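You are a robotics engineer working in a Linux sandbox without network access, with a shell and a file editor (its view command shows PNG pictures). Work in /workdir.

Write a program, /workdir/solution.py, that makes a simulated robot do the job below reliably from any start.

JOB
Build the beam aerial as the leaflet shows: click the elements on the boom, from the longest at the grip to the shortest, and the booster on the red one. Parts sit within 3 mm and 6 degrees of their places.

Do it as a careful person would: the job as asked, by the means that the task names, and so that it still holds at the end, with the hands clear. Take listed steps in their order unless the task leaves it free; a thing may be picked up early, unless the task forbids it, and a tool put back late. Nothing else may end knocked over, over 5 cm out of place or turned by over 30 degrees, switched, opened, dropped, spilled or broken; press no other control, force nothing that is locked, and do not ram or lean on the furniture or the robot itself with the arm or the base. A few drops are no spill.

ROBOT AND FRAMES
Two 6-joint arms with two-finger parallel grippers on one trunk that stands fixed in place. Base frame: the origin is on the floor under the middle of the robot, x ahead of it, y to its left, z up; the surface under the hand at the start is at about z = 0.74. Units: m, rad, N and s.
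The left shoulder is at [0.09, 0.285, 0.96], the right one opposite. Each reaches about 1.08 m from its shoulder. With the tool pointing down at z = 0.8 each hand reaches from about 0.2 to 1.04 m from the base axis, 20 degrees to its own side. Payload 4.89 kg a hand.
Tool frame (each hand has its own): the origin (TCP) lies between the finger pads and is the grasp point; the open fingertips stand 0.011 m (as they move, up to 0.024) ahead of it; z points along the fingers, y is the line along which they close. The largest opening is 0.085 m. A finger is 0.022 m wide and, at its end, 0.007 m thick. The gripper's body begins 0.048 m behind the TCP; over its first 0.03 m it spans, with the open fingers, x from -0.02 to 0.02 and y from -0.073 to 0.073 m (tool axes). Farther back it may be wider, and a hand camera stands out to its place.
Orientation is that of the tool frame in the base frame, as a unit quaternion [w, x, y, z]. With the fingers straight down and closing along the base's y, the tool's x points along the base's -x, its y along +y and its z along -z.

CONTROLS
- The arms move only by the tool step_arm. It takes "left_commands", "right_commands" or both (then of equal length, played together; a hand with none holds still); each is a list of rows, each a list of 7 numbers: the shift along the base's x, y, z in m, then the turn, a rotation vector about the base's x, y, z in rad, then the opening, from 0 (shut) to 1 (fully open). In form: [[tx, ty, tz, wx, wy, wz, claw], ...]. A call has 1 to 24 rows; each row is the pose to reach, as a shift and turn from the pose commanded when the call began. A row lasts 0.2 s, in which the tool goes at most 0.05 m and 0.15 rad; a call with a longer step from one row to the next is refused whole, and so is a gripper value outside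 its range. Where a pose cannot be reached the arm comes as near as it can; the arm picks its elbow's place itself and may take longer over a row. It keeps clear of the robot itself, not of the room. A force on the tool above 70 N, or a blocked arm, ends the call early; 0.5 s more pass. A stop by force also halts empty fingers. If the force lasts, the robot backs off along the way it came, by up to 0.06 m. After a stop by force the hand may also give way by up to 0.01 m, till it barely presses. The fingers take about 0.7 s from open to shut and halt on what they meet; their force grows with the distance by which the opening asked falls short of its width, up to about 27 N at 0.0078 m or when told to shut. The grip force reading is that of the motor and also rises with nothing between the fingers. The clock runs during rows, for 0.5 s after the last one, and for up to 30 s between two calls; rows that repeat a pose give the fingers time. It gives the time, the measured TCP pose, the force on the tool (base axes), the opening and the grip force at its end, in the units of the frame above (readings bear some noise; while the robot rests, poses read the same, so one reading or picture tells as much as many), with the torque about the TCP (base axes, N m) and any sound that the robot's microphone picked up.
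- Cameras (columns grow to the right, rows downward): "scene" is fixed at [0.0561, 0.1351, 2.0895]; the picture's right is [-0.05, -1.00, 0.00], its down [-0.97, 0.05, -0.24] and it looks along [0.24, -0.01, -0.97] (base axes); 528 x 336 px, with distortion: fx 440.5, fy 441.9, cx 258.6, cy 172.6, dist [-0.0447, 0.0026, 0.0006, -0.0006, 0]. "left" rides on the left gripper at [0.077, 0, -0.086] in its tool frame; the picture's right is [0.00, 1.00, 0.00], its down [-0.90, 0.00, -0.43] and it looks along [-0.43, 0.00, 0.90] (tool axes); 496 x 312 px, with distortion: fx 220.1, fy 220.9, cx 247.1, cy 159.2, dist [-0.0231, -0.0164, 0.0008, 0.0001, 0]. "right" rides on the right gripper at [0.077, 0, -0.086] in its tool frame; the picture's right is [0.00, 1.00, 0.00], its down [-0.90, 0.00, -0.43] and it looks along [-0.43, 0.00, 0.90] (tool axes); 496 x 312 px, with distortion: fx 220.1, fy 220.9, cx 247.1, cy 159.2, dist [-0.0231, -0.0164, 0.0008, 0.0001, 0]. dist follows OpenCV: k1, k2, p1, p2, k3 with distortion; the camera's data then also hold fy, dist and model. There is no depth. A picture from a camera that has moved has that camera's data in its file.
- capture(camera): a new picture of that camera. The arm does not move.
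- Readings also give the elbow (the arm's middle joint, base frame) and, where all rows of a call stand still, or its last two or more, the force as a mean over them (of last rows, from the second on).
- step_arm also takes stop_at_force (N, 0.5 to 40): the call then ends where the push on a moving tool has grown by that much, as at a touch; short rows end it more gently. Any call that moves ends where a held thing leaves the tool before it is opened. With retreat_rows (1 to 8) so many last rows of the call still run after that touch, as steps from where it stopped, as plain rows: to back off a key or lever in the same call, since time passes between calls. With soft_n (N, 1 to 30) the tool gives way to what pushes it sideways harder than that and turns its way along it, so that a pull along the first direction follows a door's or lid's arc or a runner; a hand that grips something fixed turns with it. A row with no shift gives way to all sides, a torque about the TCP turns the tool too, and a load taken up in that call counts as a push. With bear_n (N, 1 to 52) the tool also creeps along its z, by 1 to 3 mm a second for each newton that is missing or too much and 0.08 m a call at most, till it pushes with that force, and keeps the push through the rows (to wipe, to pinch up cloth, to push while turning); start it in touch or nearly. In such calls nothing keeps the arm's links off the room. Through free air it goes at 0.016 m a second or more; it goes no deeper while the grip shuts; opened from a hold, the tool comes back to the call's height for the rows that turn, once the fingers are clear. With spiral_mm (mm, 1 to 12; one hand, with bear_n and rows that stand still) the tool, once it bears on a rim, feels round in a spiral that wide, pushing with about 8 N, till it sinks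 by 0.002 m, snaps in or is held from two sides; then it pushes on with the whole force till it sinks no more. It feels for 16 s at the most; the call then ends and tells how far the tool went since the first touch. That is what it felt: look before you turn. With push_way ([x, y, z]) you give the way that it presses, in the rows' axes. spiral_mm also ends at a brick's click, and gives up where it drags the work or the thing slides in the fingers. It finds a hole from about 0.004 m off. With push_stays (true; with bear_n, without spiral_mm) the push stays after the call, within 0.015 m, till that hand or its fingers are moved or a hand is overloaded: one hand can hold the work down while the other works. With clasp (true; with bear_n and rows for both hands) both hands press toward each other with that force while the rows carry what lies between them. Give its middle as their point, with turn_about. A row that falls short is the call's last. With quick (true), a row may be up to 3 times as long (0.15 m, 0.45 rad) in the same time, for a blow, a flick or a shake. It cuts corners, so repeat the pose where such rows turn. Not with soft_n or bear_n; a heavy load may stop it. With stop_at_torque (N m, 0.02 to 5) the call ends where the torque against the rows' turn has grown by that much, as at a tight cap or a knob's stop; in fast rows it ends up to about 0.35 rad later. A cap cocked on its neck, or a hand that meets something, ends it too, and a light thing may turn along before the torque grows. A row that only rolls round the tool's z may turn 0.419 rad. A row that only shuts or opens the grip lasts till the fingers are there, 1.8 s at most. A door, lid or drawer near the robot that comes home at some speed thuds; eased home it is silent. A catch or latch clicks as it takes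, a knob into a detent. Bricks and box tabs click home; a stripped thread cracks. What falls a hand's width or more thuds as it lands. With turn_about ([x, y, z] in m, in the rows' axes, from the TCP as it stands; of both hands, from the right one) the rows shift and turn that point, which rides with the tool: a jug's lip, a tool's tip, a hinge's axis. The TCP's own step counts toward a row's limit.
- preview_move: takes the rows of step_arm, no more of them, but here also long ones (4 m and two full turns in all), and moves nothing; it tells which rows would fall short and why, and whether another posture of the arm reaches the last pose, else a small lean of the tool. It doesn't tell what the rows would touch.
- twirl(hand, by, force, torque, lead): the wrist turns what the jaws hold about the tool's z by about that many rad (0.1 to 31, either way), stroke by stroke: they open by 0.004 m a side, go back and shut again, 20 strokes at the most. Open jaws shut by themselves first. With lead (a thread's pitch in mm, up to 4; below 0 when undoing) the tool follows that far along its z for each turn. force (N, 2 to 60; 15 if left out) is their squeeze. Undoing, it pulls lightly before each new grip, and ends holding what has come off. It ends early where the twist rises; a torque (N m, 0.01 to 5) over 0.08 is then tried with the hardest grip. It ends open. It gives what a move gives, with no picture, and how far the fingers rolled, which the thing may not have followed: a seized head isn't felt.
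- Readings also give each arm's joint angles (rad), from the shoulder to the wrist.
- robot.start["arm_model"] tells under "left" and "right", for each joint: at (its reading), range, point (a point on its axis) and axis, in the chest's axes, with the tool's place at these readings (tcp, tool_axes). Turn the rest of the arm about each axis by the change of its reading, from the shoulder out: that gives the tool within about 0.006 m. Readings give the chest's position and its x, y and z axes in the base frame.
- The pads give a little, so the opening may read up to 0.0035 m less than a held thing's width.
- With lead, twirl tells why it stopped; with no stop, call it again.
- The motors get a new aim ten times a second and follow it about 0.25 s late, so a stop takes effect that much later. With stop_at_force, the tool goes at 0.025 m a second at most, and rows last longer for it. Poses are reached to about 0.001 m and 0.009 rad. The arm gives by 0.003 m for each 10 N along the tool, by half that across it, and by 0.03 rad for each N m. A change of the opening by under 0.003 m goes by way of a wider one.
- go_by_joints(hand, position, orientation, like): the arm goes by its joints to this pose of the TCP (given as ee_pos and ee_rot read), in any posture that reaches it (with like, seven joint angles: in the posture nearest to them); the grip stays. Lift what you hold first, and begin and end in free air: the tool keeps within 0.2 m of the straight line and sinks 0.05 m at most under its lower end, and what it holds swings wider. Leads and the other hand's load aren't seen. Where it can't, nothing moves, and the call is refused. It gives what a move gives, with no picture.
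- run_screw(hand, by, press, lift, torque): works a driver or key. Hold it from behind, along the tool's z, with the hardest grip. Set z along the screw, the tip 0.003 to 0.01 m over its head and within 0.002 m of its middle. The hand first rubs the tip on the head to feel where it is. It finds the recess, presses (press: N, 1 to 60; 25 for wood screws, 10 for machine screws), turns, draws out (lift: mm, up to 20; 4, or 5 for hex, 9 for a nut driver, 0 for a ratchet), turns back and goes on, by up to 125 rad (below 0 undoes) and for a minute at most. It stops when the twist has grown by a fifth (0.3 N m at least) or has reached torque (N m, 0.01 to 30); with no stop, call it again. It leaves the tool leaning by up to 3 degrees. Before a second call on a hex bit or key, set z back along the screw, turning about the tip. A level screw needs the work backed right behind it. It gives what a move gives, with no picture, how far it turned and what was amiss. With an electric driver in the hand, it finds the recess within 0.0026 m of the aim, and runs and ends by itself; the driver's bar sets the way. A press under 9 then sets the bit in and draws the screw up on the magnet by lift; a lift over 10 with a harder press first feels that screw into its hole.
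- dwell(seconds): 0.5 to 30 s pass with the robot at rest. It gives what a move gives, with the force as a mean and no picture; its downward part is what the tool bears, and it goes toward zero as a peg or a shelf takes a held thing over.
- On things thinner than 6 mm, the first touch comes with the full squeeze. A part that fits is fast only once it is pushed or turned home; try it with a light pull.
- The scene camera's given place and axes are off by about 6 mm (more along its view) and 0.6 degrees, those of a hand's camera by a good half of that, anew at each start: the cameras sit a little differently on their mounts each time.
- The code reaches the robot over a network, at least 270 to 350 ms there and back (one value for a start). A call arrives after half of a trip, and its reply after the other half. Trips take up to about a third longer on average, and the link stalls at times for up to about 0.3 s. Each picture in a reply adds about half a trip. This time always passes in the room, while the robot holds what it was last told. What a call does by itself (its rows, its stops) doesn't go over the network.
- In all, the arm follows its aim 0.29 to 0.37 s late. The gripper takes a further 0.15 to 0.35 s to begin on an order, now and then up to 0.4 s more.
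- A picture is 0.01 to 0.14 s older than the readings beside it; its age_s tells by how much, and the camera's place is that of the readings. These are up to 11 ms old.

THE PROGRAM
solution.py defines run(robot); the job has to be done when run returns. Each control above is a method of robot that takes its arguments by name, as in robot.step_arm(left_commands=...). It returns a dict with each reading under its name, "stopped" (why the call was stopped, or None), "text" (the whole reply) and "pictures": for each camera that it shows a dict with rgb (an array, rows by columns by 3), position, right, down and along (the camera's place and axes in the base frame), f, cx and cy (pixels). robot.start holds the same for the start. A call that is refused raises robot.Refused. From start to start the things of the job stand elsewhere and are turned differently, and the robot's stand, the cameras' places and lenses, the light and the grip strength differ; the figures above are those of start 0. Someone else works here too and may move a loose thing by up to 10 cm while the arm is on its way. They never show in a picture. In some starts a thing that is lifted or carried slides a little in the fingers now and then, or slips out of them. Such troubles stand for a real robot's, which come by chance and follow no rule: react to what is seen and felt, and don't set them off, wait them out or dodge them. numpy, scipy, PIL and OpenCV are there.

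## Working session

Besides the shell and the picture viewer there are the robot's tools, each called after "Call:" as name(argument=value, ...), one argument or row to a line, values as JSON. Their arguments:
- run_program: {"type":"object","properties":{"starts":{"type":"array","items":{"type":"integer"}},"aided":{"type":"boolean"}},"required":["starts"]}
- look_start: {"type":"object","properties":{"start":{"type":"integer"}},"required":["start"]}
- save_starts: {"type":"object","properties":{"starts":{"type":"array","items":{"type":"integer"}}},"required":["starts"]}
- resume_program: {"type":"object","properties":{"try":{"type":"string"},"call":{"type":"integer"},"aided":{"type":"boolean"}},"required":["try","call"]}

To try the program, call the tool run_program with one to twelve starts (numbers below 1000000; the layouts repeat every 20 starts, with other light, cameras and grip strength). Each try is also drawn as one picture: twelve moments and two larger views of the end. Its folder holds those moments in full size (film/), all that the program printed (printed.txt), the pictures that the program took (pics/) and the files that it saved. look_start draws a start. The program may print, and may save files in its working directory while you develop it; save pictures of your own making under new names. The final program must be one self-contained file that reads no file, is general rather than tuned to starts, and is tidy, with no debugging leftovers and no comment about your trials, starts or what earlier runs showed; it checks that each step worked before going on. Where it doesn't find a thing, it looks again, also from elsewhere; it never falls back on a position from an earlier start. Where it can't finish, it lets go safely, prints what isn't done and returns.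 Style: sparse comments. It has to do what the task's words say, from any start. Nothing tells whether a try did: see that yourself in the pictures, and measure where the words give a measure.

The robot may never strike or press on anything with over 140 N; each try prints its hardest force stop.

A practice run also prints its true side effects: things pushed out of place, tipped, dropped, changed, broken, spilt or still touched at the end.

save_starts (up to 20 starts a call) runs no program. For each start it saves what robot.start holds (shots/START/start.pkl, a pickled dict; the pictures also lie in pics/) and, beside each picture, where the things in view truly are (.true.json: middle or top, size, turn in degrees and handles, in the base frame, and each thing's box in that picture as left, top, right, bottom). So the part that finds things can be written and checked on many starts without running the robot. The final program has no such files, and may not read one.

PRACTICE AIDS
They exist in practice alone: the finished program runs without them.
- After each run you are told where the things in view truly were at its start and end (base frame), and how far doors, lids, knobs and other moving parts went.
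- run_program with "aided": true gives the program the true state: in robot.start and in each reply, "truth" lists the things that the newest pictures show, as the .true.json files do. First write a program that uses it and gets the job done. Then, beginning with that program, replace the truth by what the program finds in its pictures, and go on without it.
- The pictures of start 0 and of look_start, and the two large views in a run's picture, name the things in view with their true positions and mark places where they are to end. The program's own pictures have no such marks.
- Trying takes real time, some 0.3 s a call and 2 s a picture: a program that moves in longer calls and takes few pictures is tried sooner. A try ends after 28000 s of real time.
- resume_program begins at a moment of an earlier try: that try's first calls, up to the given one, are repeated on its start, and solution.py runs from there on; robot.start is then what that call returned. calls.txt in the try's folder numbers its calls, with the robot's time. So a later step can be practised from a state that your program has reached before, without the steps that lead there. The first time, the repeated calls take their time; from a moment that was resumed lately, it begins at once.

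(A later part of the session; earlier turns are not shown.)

Call:
run_program(
  starts=[110,111,112,113,114,115,116,117,118,119],
  aided=false,
)

```text
start 110: the program ran to its end; ended at 843 s after 516 calls; force stops 0; side effects: none; picture: runs/023_start110/film.png
truly, at the start (base frame, m): black element middle [0.461, 0.049, 0.753], turned -3.0 degrees; red element middle [0.38, 0.214, 0.766], turned -90.0 degrees; orange element middle [0.461, -0.086, 0.753], turned 84.0 degrees; yellow element middle [0.468, 0.317, 0.753], turned -151.0 degrees; green element middle [0.38, 0.11, 0.764], turned -90.0 degrees; blue element middle [0.329, 0.026, 0.753], turned -91.0 degrees; white element middle [0.38, 0.162, 0.764], turned -90.0 degrees; signal booster middle [0.356, -0.174, 0.757], turned 81.0 degrees; leaflet middle [0.789, 0.078, 0.873], turned -94.0 degrees; green plug middle [0.504, -0.3, 0.746], turned -90.0 degrees; aerial boom middle [0.54, 0.113, 0.771], turned -90.0 degrees; green plug middle [0.504, -0.352, 0.746], turned -90.0 degrees; black plug middle [0.502, -0.412, 0.746], turned -90.0 degrees; wiring chart middle [0.829, -0.49, 0.903], turned -90.0 degrees; green lead middle [0.38, -0.326, 0.743]
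truly, at the end (base frame, m): black element middle [0.54, 0.235, 0.782], turned 90.0 degrees; red element middle [0.54, 0.185, 0.784], turned -90.0 degrees; orange element middle [0.54, 0.133, 0.782], turned 90.0 degrees; yellow element middle [0.54, 0.081, 0.782], turned -91.0 degrees; green element middle [0.54, 0.029, 0.782], turned -90.0 degrees; blue element middle [0.54, -0.023, 0.782], turned -90.0 degrees; white element middle [0.54, -0.075, 0.782], turned -90.0 degrees; signal booster middle [0.54, 0.185, 0.807], turned 90.0 degrees; aerial boom middle [0.54, 0.113, 0.771], turned -90.0 degrees; leaflet middle [0.789, 0.078, 0.873], turned -94.0 degrees; black plug middle [0.502, -0.464, 0.746], turned -90.0 degrees; black plug middle [0.502, -0.412, 0.746], turned -90.0 degrees; green plug middle [0.504, -0.352, 0.746], turned -90.0 degrees; black lead middle [0.38, -0.438, 0.743]; green plug middle [0.504, -0.3, 0.746], turned -90.0 degrees; wiring chart middle [0.829, -0.49, 0.903], turned -90.0 degrees
The aerial is built.

start 111: the program ran to its end; ended at 804 s after 523 calls; force stops 0; side effects: none; picture: runs/023_start111/film.png
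truly, at the start (base frame, m): black element middle [0.43, 0.058, 0.764], turned -90.0 degrees; red element middle [0.43, 0.214, 0.766], turned -90.0 degrees; orange element middle [0.43, -0.046, 0.764], turned -90.0 degrees; yellow element middle [0.386, 0.306, 0.753], turned 144.0 degrees; green element middle [0.473, 0.091, 0.755], turned 147.0 degrees; blue element middle [0.478, -0.005, 0.753], turned -89.0 degrees; white element middle [0.364, 0.175, 0.753], turned 90.0 degrees; signal booster middle [0.496, -0.109, 0.757], turned 170.0 degrees; aerial boom middle [0.59, 0.113, 0.771], turned -90.0 degrees; green plug middle [0.554, -0.3, 0.746], turned -90.0 degrees; green plug middle [0.554, -0.352, 0.746], turned -90.0 degrees; green lead middle [0.43, -0.326, 0.743]; leaflet middle [0.794, 0.212, 0.873], turned -103.0 degrees; black plug middle [0.552, -0.412, 0.746], turned -90.0 degrees
truly, at the end (base frame, m): black element middle [0.59, 0.235, 0.782], turned -90.0 degrees; red element middle [0.59, 0.185, 0.784], turned -90.0 degrees; orange element middle [0.59, 0.133, 0.782], turned -90.0 degrees; yellow element middle [0.59, 0.081, 0.782], turned -90.0 degrees; green element middle [0.59, 0.029, 0.782], turned 91.0 degrees; blue element middle [0.59, -0.023, 0.782], turned -90.0 degrees; white element middle [0.59, -0.075, 0.782], turned 90.0 degrees; signal booster middle [0.59, 0.185, 0.807], turned -90.0 degrees; aerial boom middle [0.59, 0.113, 0.771], turned -90.0 degrees; leaflet middle [0.794, 0.212, 0.873], turned -103.0 degrees; black plug middle [0.552, -0.464, 0.746], turned -90.0 degrees; black plug middle [0.552, -0.412, 0.746], turned -90.0 degrees; black lead middle [0.43, -0.438, 0.743]; green plug middle [0.554, -0.352, 0.746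], turned -90.0 degrees; green lead middle [0.43, -0.326, 0.743]; green plug middle [0.554, -0.3, 0.746], turned -90.0 degrees
Trying again: the booster part slipped.
The aerial is built.

start 112: the program ran to its end; ended at 766 s after 472 calls; force stops 0; side effects: none; picture: runs/023_start112/film.png
truly, at the start (base frame, m): black element middle [0.38, 0.058, 0.764], turned -90.0 degrees; red element middle [0.446, 0.264, 0.752], turned -133.0 degrees; orange element middle [0.3, -0.008, 0.753], turned 49.0 degrees; yellow element middle [0.302, 0.31, 0.753], turned 30.0 degrees; green element middle [0.311, 0.103, 0.753], turned -91.0 degrees; blue element middle [0.427, 0.022, 0.752], turned -18.0 degrees; white element middle [0.38, 0.162, 0.764], turned -90.0 degrees; signal booster middle [0.381, -0.146, 0.757], turned 119.0 degrees; green plug middle [0.504, -0.3, 0.746], turned -90.0 degrees; leaflet middle [0.76, 0.113, 0.873], turned -86.0 degrees; green plug middle [0.504, -0.352, 0.746], turned -90.0 degrees; aerial boom middle [0.54, 0.113, 0.771], turned -90.0 degrees; black plug middle [0.502, -0.412, 0.746], turned -90.0 degrees; green lead middle [0.38, -0.326, 0.743]; black plug middle [0.502, -0.464, 0.746], turned -90.0 degrees; wiring chart middle [0.829, -0.49, 0.903], turned -90.0 degrees
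truly, at the end (base frame, m): black element middle [0.54, 0.235, 0.782], turned -90.0 degrees; red element middle [0.54, 0.185, 0.784], turned -90.0 degrees; orange element middle [0.54, 0.133, 0.782], turned 90.0 degrees; yellow element middle [0.54, 0.081, 0.782], turned 90.0 degrees; green element middle [0.54, 0.029, 0.782], turned -90.0 degrees; blue element middle [0.54, -0.023, 0.782], turned -90.0 degrees; white element middle [0.54, -0.075, 0.782], turned -90.0 degrees; signal booster middle [0.54, 0.185, 0.807], turned 90.0 degrees; aerial boom middle [0.54, 0.113, 0.771], turned -90.0 degrees; leaflet middle [0.76, 0.113, 0.873], turned -86.0 degrees; black plug middle [0.502, -0.464, 0.746], turned -90.0 degrees; black plug middle [0.502, -0.412, 0.746], turned -90.0 degrees; green plug middle [0.504, -0.352, 0.746], turned -90.0 degrees; black lead middle [0.38, -0.438, 0.743]; green plug middle [0.504, -0.3, 0.746], turned -90.0 degrees; green lead middle [0.38, -0.326, 0.743]
The aerial is built.

start 113: the program ran to its end; ended at 725 s after 458 calls; force stops 0; side effects: none; picture: runs/023_start113/film.png
truly, at the start (base frame, m): black element middle [0.415, 0.077, 0.753], turned 3.0 degrees; red element middle [0.33, 0.214, 0.766], turned -90.0 degrees; orange element middle [0.33, -0.046, 0.764], turned -90.0 degrees; yellow element middle [0.299, 0.347, 0.753], turned 110.0 degrees; green element middle [0.265, 0.122, 0.753], turned -98.0 degrees; blue element middle [0.33, 0.006, 0.764], turned -90.0 degrees; white element middle [0.33, 0.162, 0.764], turned -90.0 degrees; signal booster middle [0.428, -0.072, 0.757], turned 119.0 degrees; aerial boom middle [0.49, 0.113, 0.771], turned -90.0 degrees; green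 plug middle [0.454, -0.3, 0.746], turned -90.0 degrees; leaflet middle [0.714, 0.185, 0.873], turned -86.0 degrees; green plug middle [0.454, -0.352, 0.746], turned -90.0 degrees; green lead middle [0.33, -0.326, 0.743]; black plug middle [0.452, -0.412, 0.746], turned -90.0 degrees
truly, at the end (base frame, m): black element middle [0.49, 0.235, 0.782], turned 90.0 degrees; red element middle [0.49, 0.185, 0.784], turned -90.0 degrees; orange element middle [0.49, 0.133, 0.782], turned -90.0 degrees; yellow element middle [0.49, 0.081, 0.782], turned 90.0 degrees; green element middle [0.49, 0.029, 0.782], turned -90.0 degrees; blue element middle [0.49, -0.023, 0.782], turned -90.0 degrees; white element middle [0.49, -0.075, 0.782], turned -90.0 degrees; signal booster middle [0.49, 0.185, 0.807], turned 90.0 degrees; aerial boom middle [0.49, 0.113, 0.771], turned -90.0 degrees; leaflet middle [0.714, 0.185, 0.873], turned -86.0 degrees; black plug middle [0.452, -0.464, 0.746], turned -90.0 degrees; black plug middle [0.452, -0.412, 0.746], turned -90.0 degrees; wiring chart middle [0.779, -0.49, 0.903], turned -90.0 degrees; green plug middle [0.454, -0.352, 0.746], turned -90.0 degrees; green plug middle [0.454, -0.3, 0.746], turned -90.0 degrees; black lead middle [0.33, -0.438, 0.743]
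The aerial is built.

start 114: the program ran to its end; ended at 718 s after 454 calls; force stops 0; side effects: none; picture: runs/023_start114/film.png
truly, at the start (base frame, m): black element middle [0.461, 0.025, 0.753], turned -178.0 degrees; red element middle [0.38, 0.214, 0.766], turned -90.0 degrees; orange element middle [0.38, -0.046, 0.764], turned -90.0 degrees; yellow element middle [0.303, 0.257, 0.753], turned -80.0 degrees; green element middle [0.38, 0.11, 0.764], turned -90.0 degrees; blue element middle [0.38, 0.006, 0.764], turned -90.0 degrees; white element middle [0.38, 0.162, 0.764], turned -90.0 degrees; signal booster middle [0.394, -0.159, 0.754], turned 96.0 degrees; leaflet middle [0.736, 0.11, 0.873], turned -110.0 degrees; aerial boom middle [0.54, 0.113, 0.771], turned -90.0 degrees; green plug middle [0.504, -0.3, 0.746], turned -90.0 degrees; green plug middle [0.504, -0.352, 0.746], turned -90.0 degrees
truly, at the end (base frame, m): black element middle [0.54, 0.235, 0.782], turned -90.0 degrees; red element middle [0.54, 0.185, 0.784], turned -89.0 degrees; orange element middle [0.54, 0.133, 0.782], turned -90.0 degrees; yellow element middle [0.54, 0.081, 0.782], turned -90.0 degrees; green element middle [0.54, 0.029, 0.782], turned -90.0 degrees; blue element middle [0.54, -0.023, 0.782], turned -90.0 degrees; white element middle [0.54, -0.075, 0.782], turned -90.0 degrees; signal booster middle [0.54, 0.185, 0.807], turned 90.0 degrees; aerial boom middle [0.54, 0.113, 0.771], turned -90.0 degrees; leaflet middle [0.736, 0.11, 0.873], turned -110.0 degrees; black plug middle [0.502, -0.464, 0.746], turned -90.0 degrees; black plug middle [0.502, -0.412, 0.746], turned -90.0 degrees; green plug middle [0.504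, -0.352, 0.746], turned -90.0 degrees; black lead middle [0.38, -0.438, 0.743]; green plug middle [0.504, -0.3, 0.746], turned -90.0 degrees; green lead middle [0.38, -0.326, 0.743]
The aerial is built.

start 115: the program ran to its end; ended at 726 s after 462 calls; force stops 0; side effects: none; picture: runs/023_start115/film.png
truly, at the start (base frame, m): black element middle [0.48, 0.158, 0.764], turned -90.0 degrees; red element middle [0.421, 0.297, 0.755], turned 86.0 degrees; orange element middle [0.419, 0.028, 0.753], turned 9.0 degrees; yellow element middle [0.534, 0.428, 0.753], turned -115.0 degrees; green element middle [0.431, 0.224, 0.754], turned -18.0 degrees; blue element middle [0.48, 0.106, 0.764], turned -90.0 degrees; white element middle [0.58, 0.238, 0.753], turned -161.0 degrees; signal booster middle [0.485, -0.045, 0.757], turned -106.0 degrees; aerial boom middle [0.64, 0.213, 0.771], turned -90.0 degrees; leaflet middle [0.82, 0.325, 0.873], turned -84.0 degrees; green plug middle [0.604, -0.2, 0.746], turned -90.0 degrees; green lead middle [0.48, -0.226, 0.743]; green plug middle [0.604, -0.252, 0.746], turned -90.0 degrees
truly, at the end (base frame, m): black element middle [0.639, 0.335, 0.782], turned -90.0 degrees; red element middle [0.639, 0.285, 0.784], turned 90.0 degrees; orange element middle [0.64, 0.233, 0.782], turned 90.0 degrees; yellow element middle [0.64, 0.181, 0.782], turned -90.0 degrees; green element middle [0.64, 0.129, 0.782], turned 89.0 degrees; blue element middle [0.64, 0.077, 0.782], turned -90.0 degrees; white element middle [0.64, 0.025, 0.782], turned -90.0 degrees; signal booster middle [0.639, 0.285, 0.807], turned -90.0 degrees; aerial boom middle [0.64, 0.213, 0.771], turned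 -90.0 degrees; leaflet middle [0.82, 0.325, 0.873], turned -84.0 degrees; black lead middle [0.48, -0.338, 0.743]; black plug middle [0.602, -0.364, 0.746], turned -90.0 degrees; black plug middle [0.602, -0.312, 0.746], turned -90.0 degrees; green plug middle [0.604, -0.252, 0.746], turned -90.0 degrees; green lead middle [0.48, -0.226, 0.743]
The aerial is built.

start 116: the program ran to its end; ended at 740 s after 477 calls; force stops 0; side effects: none; picture: runs/023_start116/film.png
truly, at the start (base frame, m): black element middle [0.38, 0.058, 0.764], turned -90.0 degrees; red element middle [0.38, 0.214, 0.766], turned -90.0 degrees; orange element middle [0.38, -0.046, 0.764], turned -90.0 degrees; yellow element middle [0.426, 0.286, 0.753], turned -60.0 degrees; green element middle [0.284, 0.073, 0.753], turned -176.0 degrees; blue element middle [0.38, 0.006, 0.764], turned -90.0 degrees; white element middle [0.404, 0.144, 0.759], turned -13.0 degrees; signal booster middle [0.348, -0.154, 0.757], turned 69.0 degrees; leaflet middle [0.702, 0.201, 0.873], turned -93.0 degrees; aerial boom middle [0.54, 0.113, 0.771], turned -90.0 degrees; green plug middle [0.504, -0.3, 0.746], turned -90.0 degrees; green plug middle [0.504, -0.352, 0.746], turned -90.0 degrees; green lead middle [0.38, -0.326, 0.743]; black plug middle [0.502, -0.412, 0.746], turned -90.0 degrees
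truly, at the end (base frame, m): black element middle [0.54, 0.235, 0.782], turned -90.0 degrees; red element middle [0.54, 0.185, 0.784], turned -90.0 degrees; orange element middle [0.54, 0.133, 0.782], turned -90.0 degrees; yellow element middle [0.54, 0.081, 0.782], turned -90.0 degrees; green element middle [0.54, 0.029, 0.782], turned -90.0 degrees; blue element middle [0.54, -0.023, 0.782], turned -90.0 degrees; white element middle [0.54, -0.075, 0.782], turned 90.0 degrees; signal booster middle [0.54, 0.185, 0.807], turned 90.0 degrees; aerial boom middle [0.54, 0.113, 0.771], turned -90.0 degrees; leaflet middle [0.702, 0.201, 0.873], turned -93.0 degrees; black plug middle [0.502, -0.464, 0.746], turned -90.0 degrees; black plug middle [0.502, -0.412, 0.746], turned -90.0 degrees; green plug middle [0.504, -0.352, 0.746], turned -90.0 degrees; black lead middle [0.38, -0.438, 0.743]; green plug middle [0.504, -0.3, 0.746], turned -90.0 degrees; green lead middle [0.38, -0.326, 0.743]
Trying again: the booster part didn't go into its seat.
The aerial is built.

start 117: the program ran to its end; ended at 774 s after 492 calls; force stops 0; side effects: none; picture: runs/023_start117/film.png
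truly, at the start (base frame, m): black element middle [0.459, 0.043, 0.753], turned -4.0 degrees; red element middle [0.332, 0.251, 0.755], turned 5.0 degrees; orange element middle [0.298, -0.071, 0.753], turned 44.0 degrees; yellow element middle [0.327, 0.301, 0.753], turned -98.0 degrees; green element middle [0.38, 0.11, 0.764], turned -90.0 degrees; blue element middle [0.38, 0.006, 0.764], turned -90.0 degrees; white element middle [0.38, 0.162, 0.764], turned -90.0 degrees; signal booster middle [0.448, -0.142, 0.757], turned 40.0 degrees; leaflet middle [0.766, -0.006, 0.873], turned -88.0 degrees; aerial boom middle [0.54, 0.113, 0.771], turned -90.0 degrees; green plug middle [0.504, -0.3, 0.746], turned -90.0 degrees; green plug middle [0.504, -0.352, 0.746], turned -90.0 degrees
truly, at the end (base frame, m): black element middle [0.54, 0.235, 0.782], turned 90.0 degrees; red element middle [0.54, 0.185, 0.784], turned 90.0 degrees; orange element middle [0.54, 0.133, 0.782], turned 90.0 degrees; yellow element middle [0.54, 0.081, 0.782], turned -90.0 degrees; green element middle [0.54, 0.029, 0.782], turned -90.0 degrees; blue element middle [0.54, -0.023, 0.782], turned -90.0 degrees; white element middle [0.54, -0.075, 0.782], turned -90.0 degrees; signal booster middle [0.54, 0.185, 0.807], turned 90.0 degrees; aerial boom middle [0.54, 0.113, 0.771], turned -90.0 degrees; black plug middle [0.502, -0.464, 0.746], turned -90.0 degrees; black plug middle [0.502, -0.412, 0.746], turned -90.0 degrees; green plug middle [0.504, -0.352, 0.746], turned -90.0 degrees; leaflet middle [0.766, -0.006, 0.873], turned -88.0 degrees; black lead middle [0.38, -0.438, 0.743]; green plug middle [0.504, -0.3, 0.746], turned -90.0 degrees; wiring chart middle [0.829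, -0.49, 0.903], turned -90.0 degrees
The aerial is built.

start 118: the program ran to its end; ended at 856 s after 531 calls; force stops 0; side effects: none; picture: runs/023_start118/film.png
truly, at the start (base frame, m): black element middle [0.48, 0.108, 0.764], turned -90.0 degrees; red element middle [0.551, 0.27, 0.752], turned 21.0 degrees; orange element middle [0.559, -0.02, 0.753], turned 108.0 degrees; yellow element middle [0.49, 0.379, 0.753], turned -176.0 degrees; green element middle [0.48, 0.16, 0.764], turned -90.0 degrees; blue element middle [0.546, 0.068, 0.753], turned -96.0 degrees; white element middle [0.421, 0.238, 0.749], turned 70.0 degrees; signal booster middle [0.467, -0.096, 0.755], turned 26.0 degrees; aerial boom middle [0.64, 0.163, 0.771], turned -90.0 degrees; green plug middle [0.604, -0.25, 0.746], turned -90.0 degrees; green lead middle [0.48, -0.276, 0.743]; green plug middle [0.604, -0.302, 0.746], turned -90.0 degrees; black plug middle [0.602, -0.362, 0.746], turned -90.0 degrees; black lead middle [0.48, -0.388, 0.743]; leaflet middle [0.84, 0.228, 0.873], turned -77.0 degrees; black plug middle [0.602, -0.414, 0.746], turned -90.0 degrees
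truly, at the end (base frame, m): black element middle [0.64, 0.286, 0.782], turned -90.0 degrees; red element middle [0.64, 0.236, 0.784], turned -90.0 degrees; orange element middle [0.64, 0.184, 0.782], turned 90.0 degrees; yellow element middle [0.64, 0.132, 0.782], turned 90.0 degrees; green element middle [0.64, 0.08, 0.782], turned -90.0 degrees; blue element middle [0.64, 0.028, 0.782], turned -90.0 degrees; white element middle [0.64, -0.024, 0.782], turned 90.0 degrees; signal booster middle [0.64, 0.236, 0.807], turned 90.0 degrees; aerial boom middle [0.64, 0.164, 0.771], turned -90.0 degrees; leaflet middle [0.84, 0.228, 0.873], turned -77.0 degrees; black lead middle [0.48, -0.388, 0.743]; black plug middle [0.602, -0.414, 0.746], turned -90.0 degrees; black plug middle [0.602, -0.362, 0.746], turned -90.0 degrees; green plug middle [0.604, -0.302, 0.746], turned -90.0 degrees; green lead middle [0.48, -0.276, 0.743]; green plug middle [0.604, -0.25, 0.746], turned -90.0 degrees
Trying again: the yellow part slipped.
The aerial is built.

start 119: the program ran to its end; ended at 956 s after 553 calls; force stops 0; side effects: none; picture: runs/023_start119/film.png
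truly, at the start (base frame, m): black element middle [0.48, 0.108, 0.764], turned -90.0 degrees; red element middle [0.48, 0.264, 0.766], turned -90.0 degrees; orange element middle [0.506, 0.017, 0.759], turned 176.0 degrees; yellow element middle [0.497, 0.375, 0.749], turned 73.0 degrees; green element middle [0.555, 0.16, 0.749], turned 153.0 degrees; blue element middle [0.382, 0.004, 0.753], turned 2.0 degrees; white element middle [0.398, 0.215, 0.753], turned 68.0 degrees; signal booster middle [0.46, -0.096, 0.757], turned -45.0 degrees; leaflet middle [0.82, 0.23, 0.873], turned -96.0 degrees; aerial boom middle [0.64, 0.163, 0.771], turned -90.0 degrees; green plug middle [0.604, -0.25, 0.746], turned -90.0 degrees; green lead middle [0.48, -0.276, 0.743]; green plug middle [0.604, -0.302, 0.746], turned -90.0 degrees
truly, at the end (base frame, m): black element middle [0.639, 0.285, 0.782], turned -90.0 degrees; red element middle [0.64, 0.235, 0.784], turned -90.0 degrees; orange element middle [0.64, 0.183, 0.782], turned -90.0 degrees; yellow element middle [0.64, 0.131, 0.782], turned 90.0 degrees; green element middle [0.64, 0.079, 0.782], turned -90.0 degrees; blue element middle [0.64, 0.027, 0.782], turned -91.0 degrees; white element middle [0.64, -0.025, 0.782], turned 90.0 degrees; signal booster middle [0.64, 0.235, 0.807], turned -90.0 degrees; aerial boom middle [0.64, 0.163, 0.771], turned -90.0 degrees; leaflet middle [0.82, 0.23, 0.873], turned -96.0 degrees; black lead middle [0.48, -0.388, 0.743]; black plug middle [0.602, -0.414, 0.746], turned -90.0 degrees; black plug middle [0.602, -0.362, 0.746], turned -90.0 degrees; green plug middle [0.604, -0.302, 0.746], turned -90.0 degrees; green lead middle [0.48, -0.276, 0.743]; green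 plug middle [0.604, -0.25, 0.746], turned -90.0 degrees
The aerial is built.
```

```bash
cd /workdir && cmp solution.py final_a.py && echo same-as-tested; grep -nE 'open\(|pickle|truth|note\(|imwrite|np\.load|sleep|start [0-9]|trial|debug' solution.py; grep -nE '^(import|from) |print\(' solution.py; grep -nE '^\s*#' solution.py | grep -v -- '-----'; grep -H . runs/02[23]_*/printed.txt | grep -v 'is built' | sed 's/runs\/02._//; s/\/printed.txt//'; grep -l 'is built' runs/02[23]_*/printed.txt | wc -l
```

```text
same-as-tested
7:import contextlib
8:import itertools
9:from collections import namedtuple
11:import cv2
12:import numpy as np
13:from scipy.optimize import least_squares
14:from scipy.spatial.transform import Rotation
1228:                print(f'Trying again: {setback}.')
1255:        print(f'Stopped: {trouble}.')
1259:    print(f'Not done: {", ".join(job.missing())}.' if job.missing() else 'The aerial is built.')
27:# Redness, greenness, log brightness; their spreads; slopes of red on bright, green on red, green on bright.
843:# x, y, z of the TCP and the tool's heading, pitch and roll.
1143:        # The boom lies loose, and the first hole is outside its cradle: more than a touch on the rim tips it.
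start102:Trying again: the black part didn't go into its seat.
start107:Trying again: the orange part has moved.
start108:Trying again: the white part has moved.
start111:Trying again: the booster part slipped.
start116:Trying again: the booster part didn't go into its seat.
start118:Trying again: the yellow part slipped.
20
```

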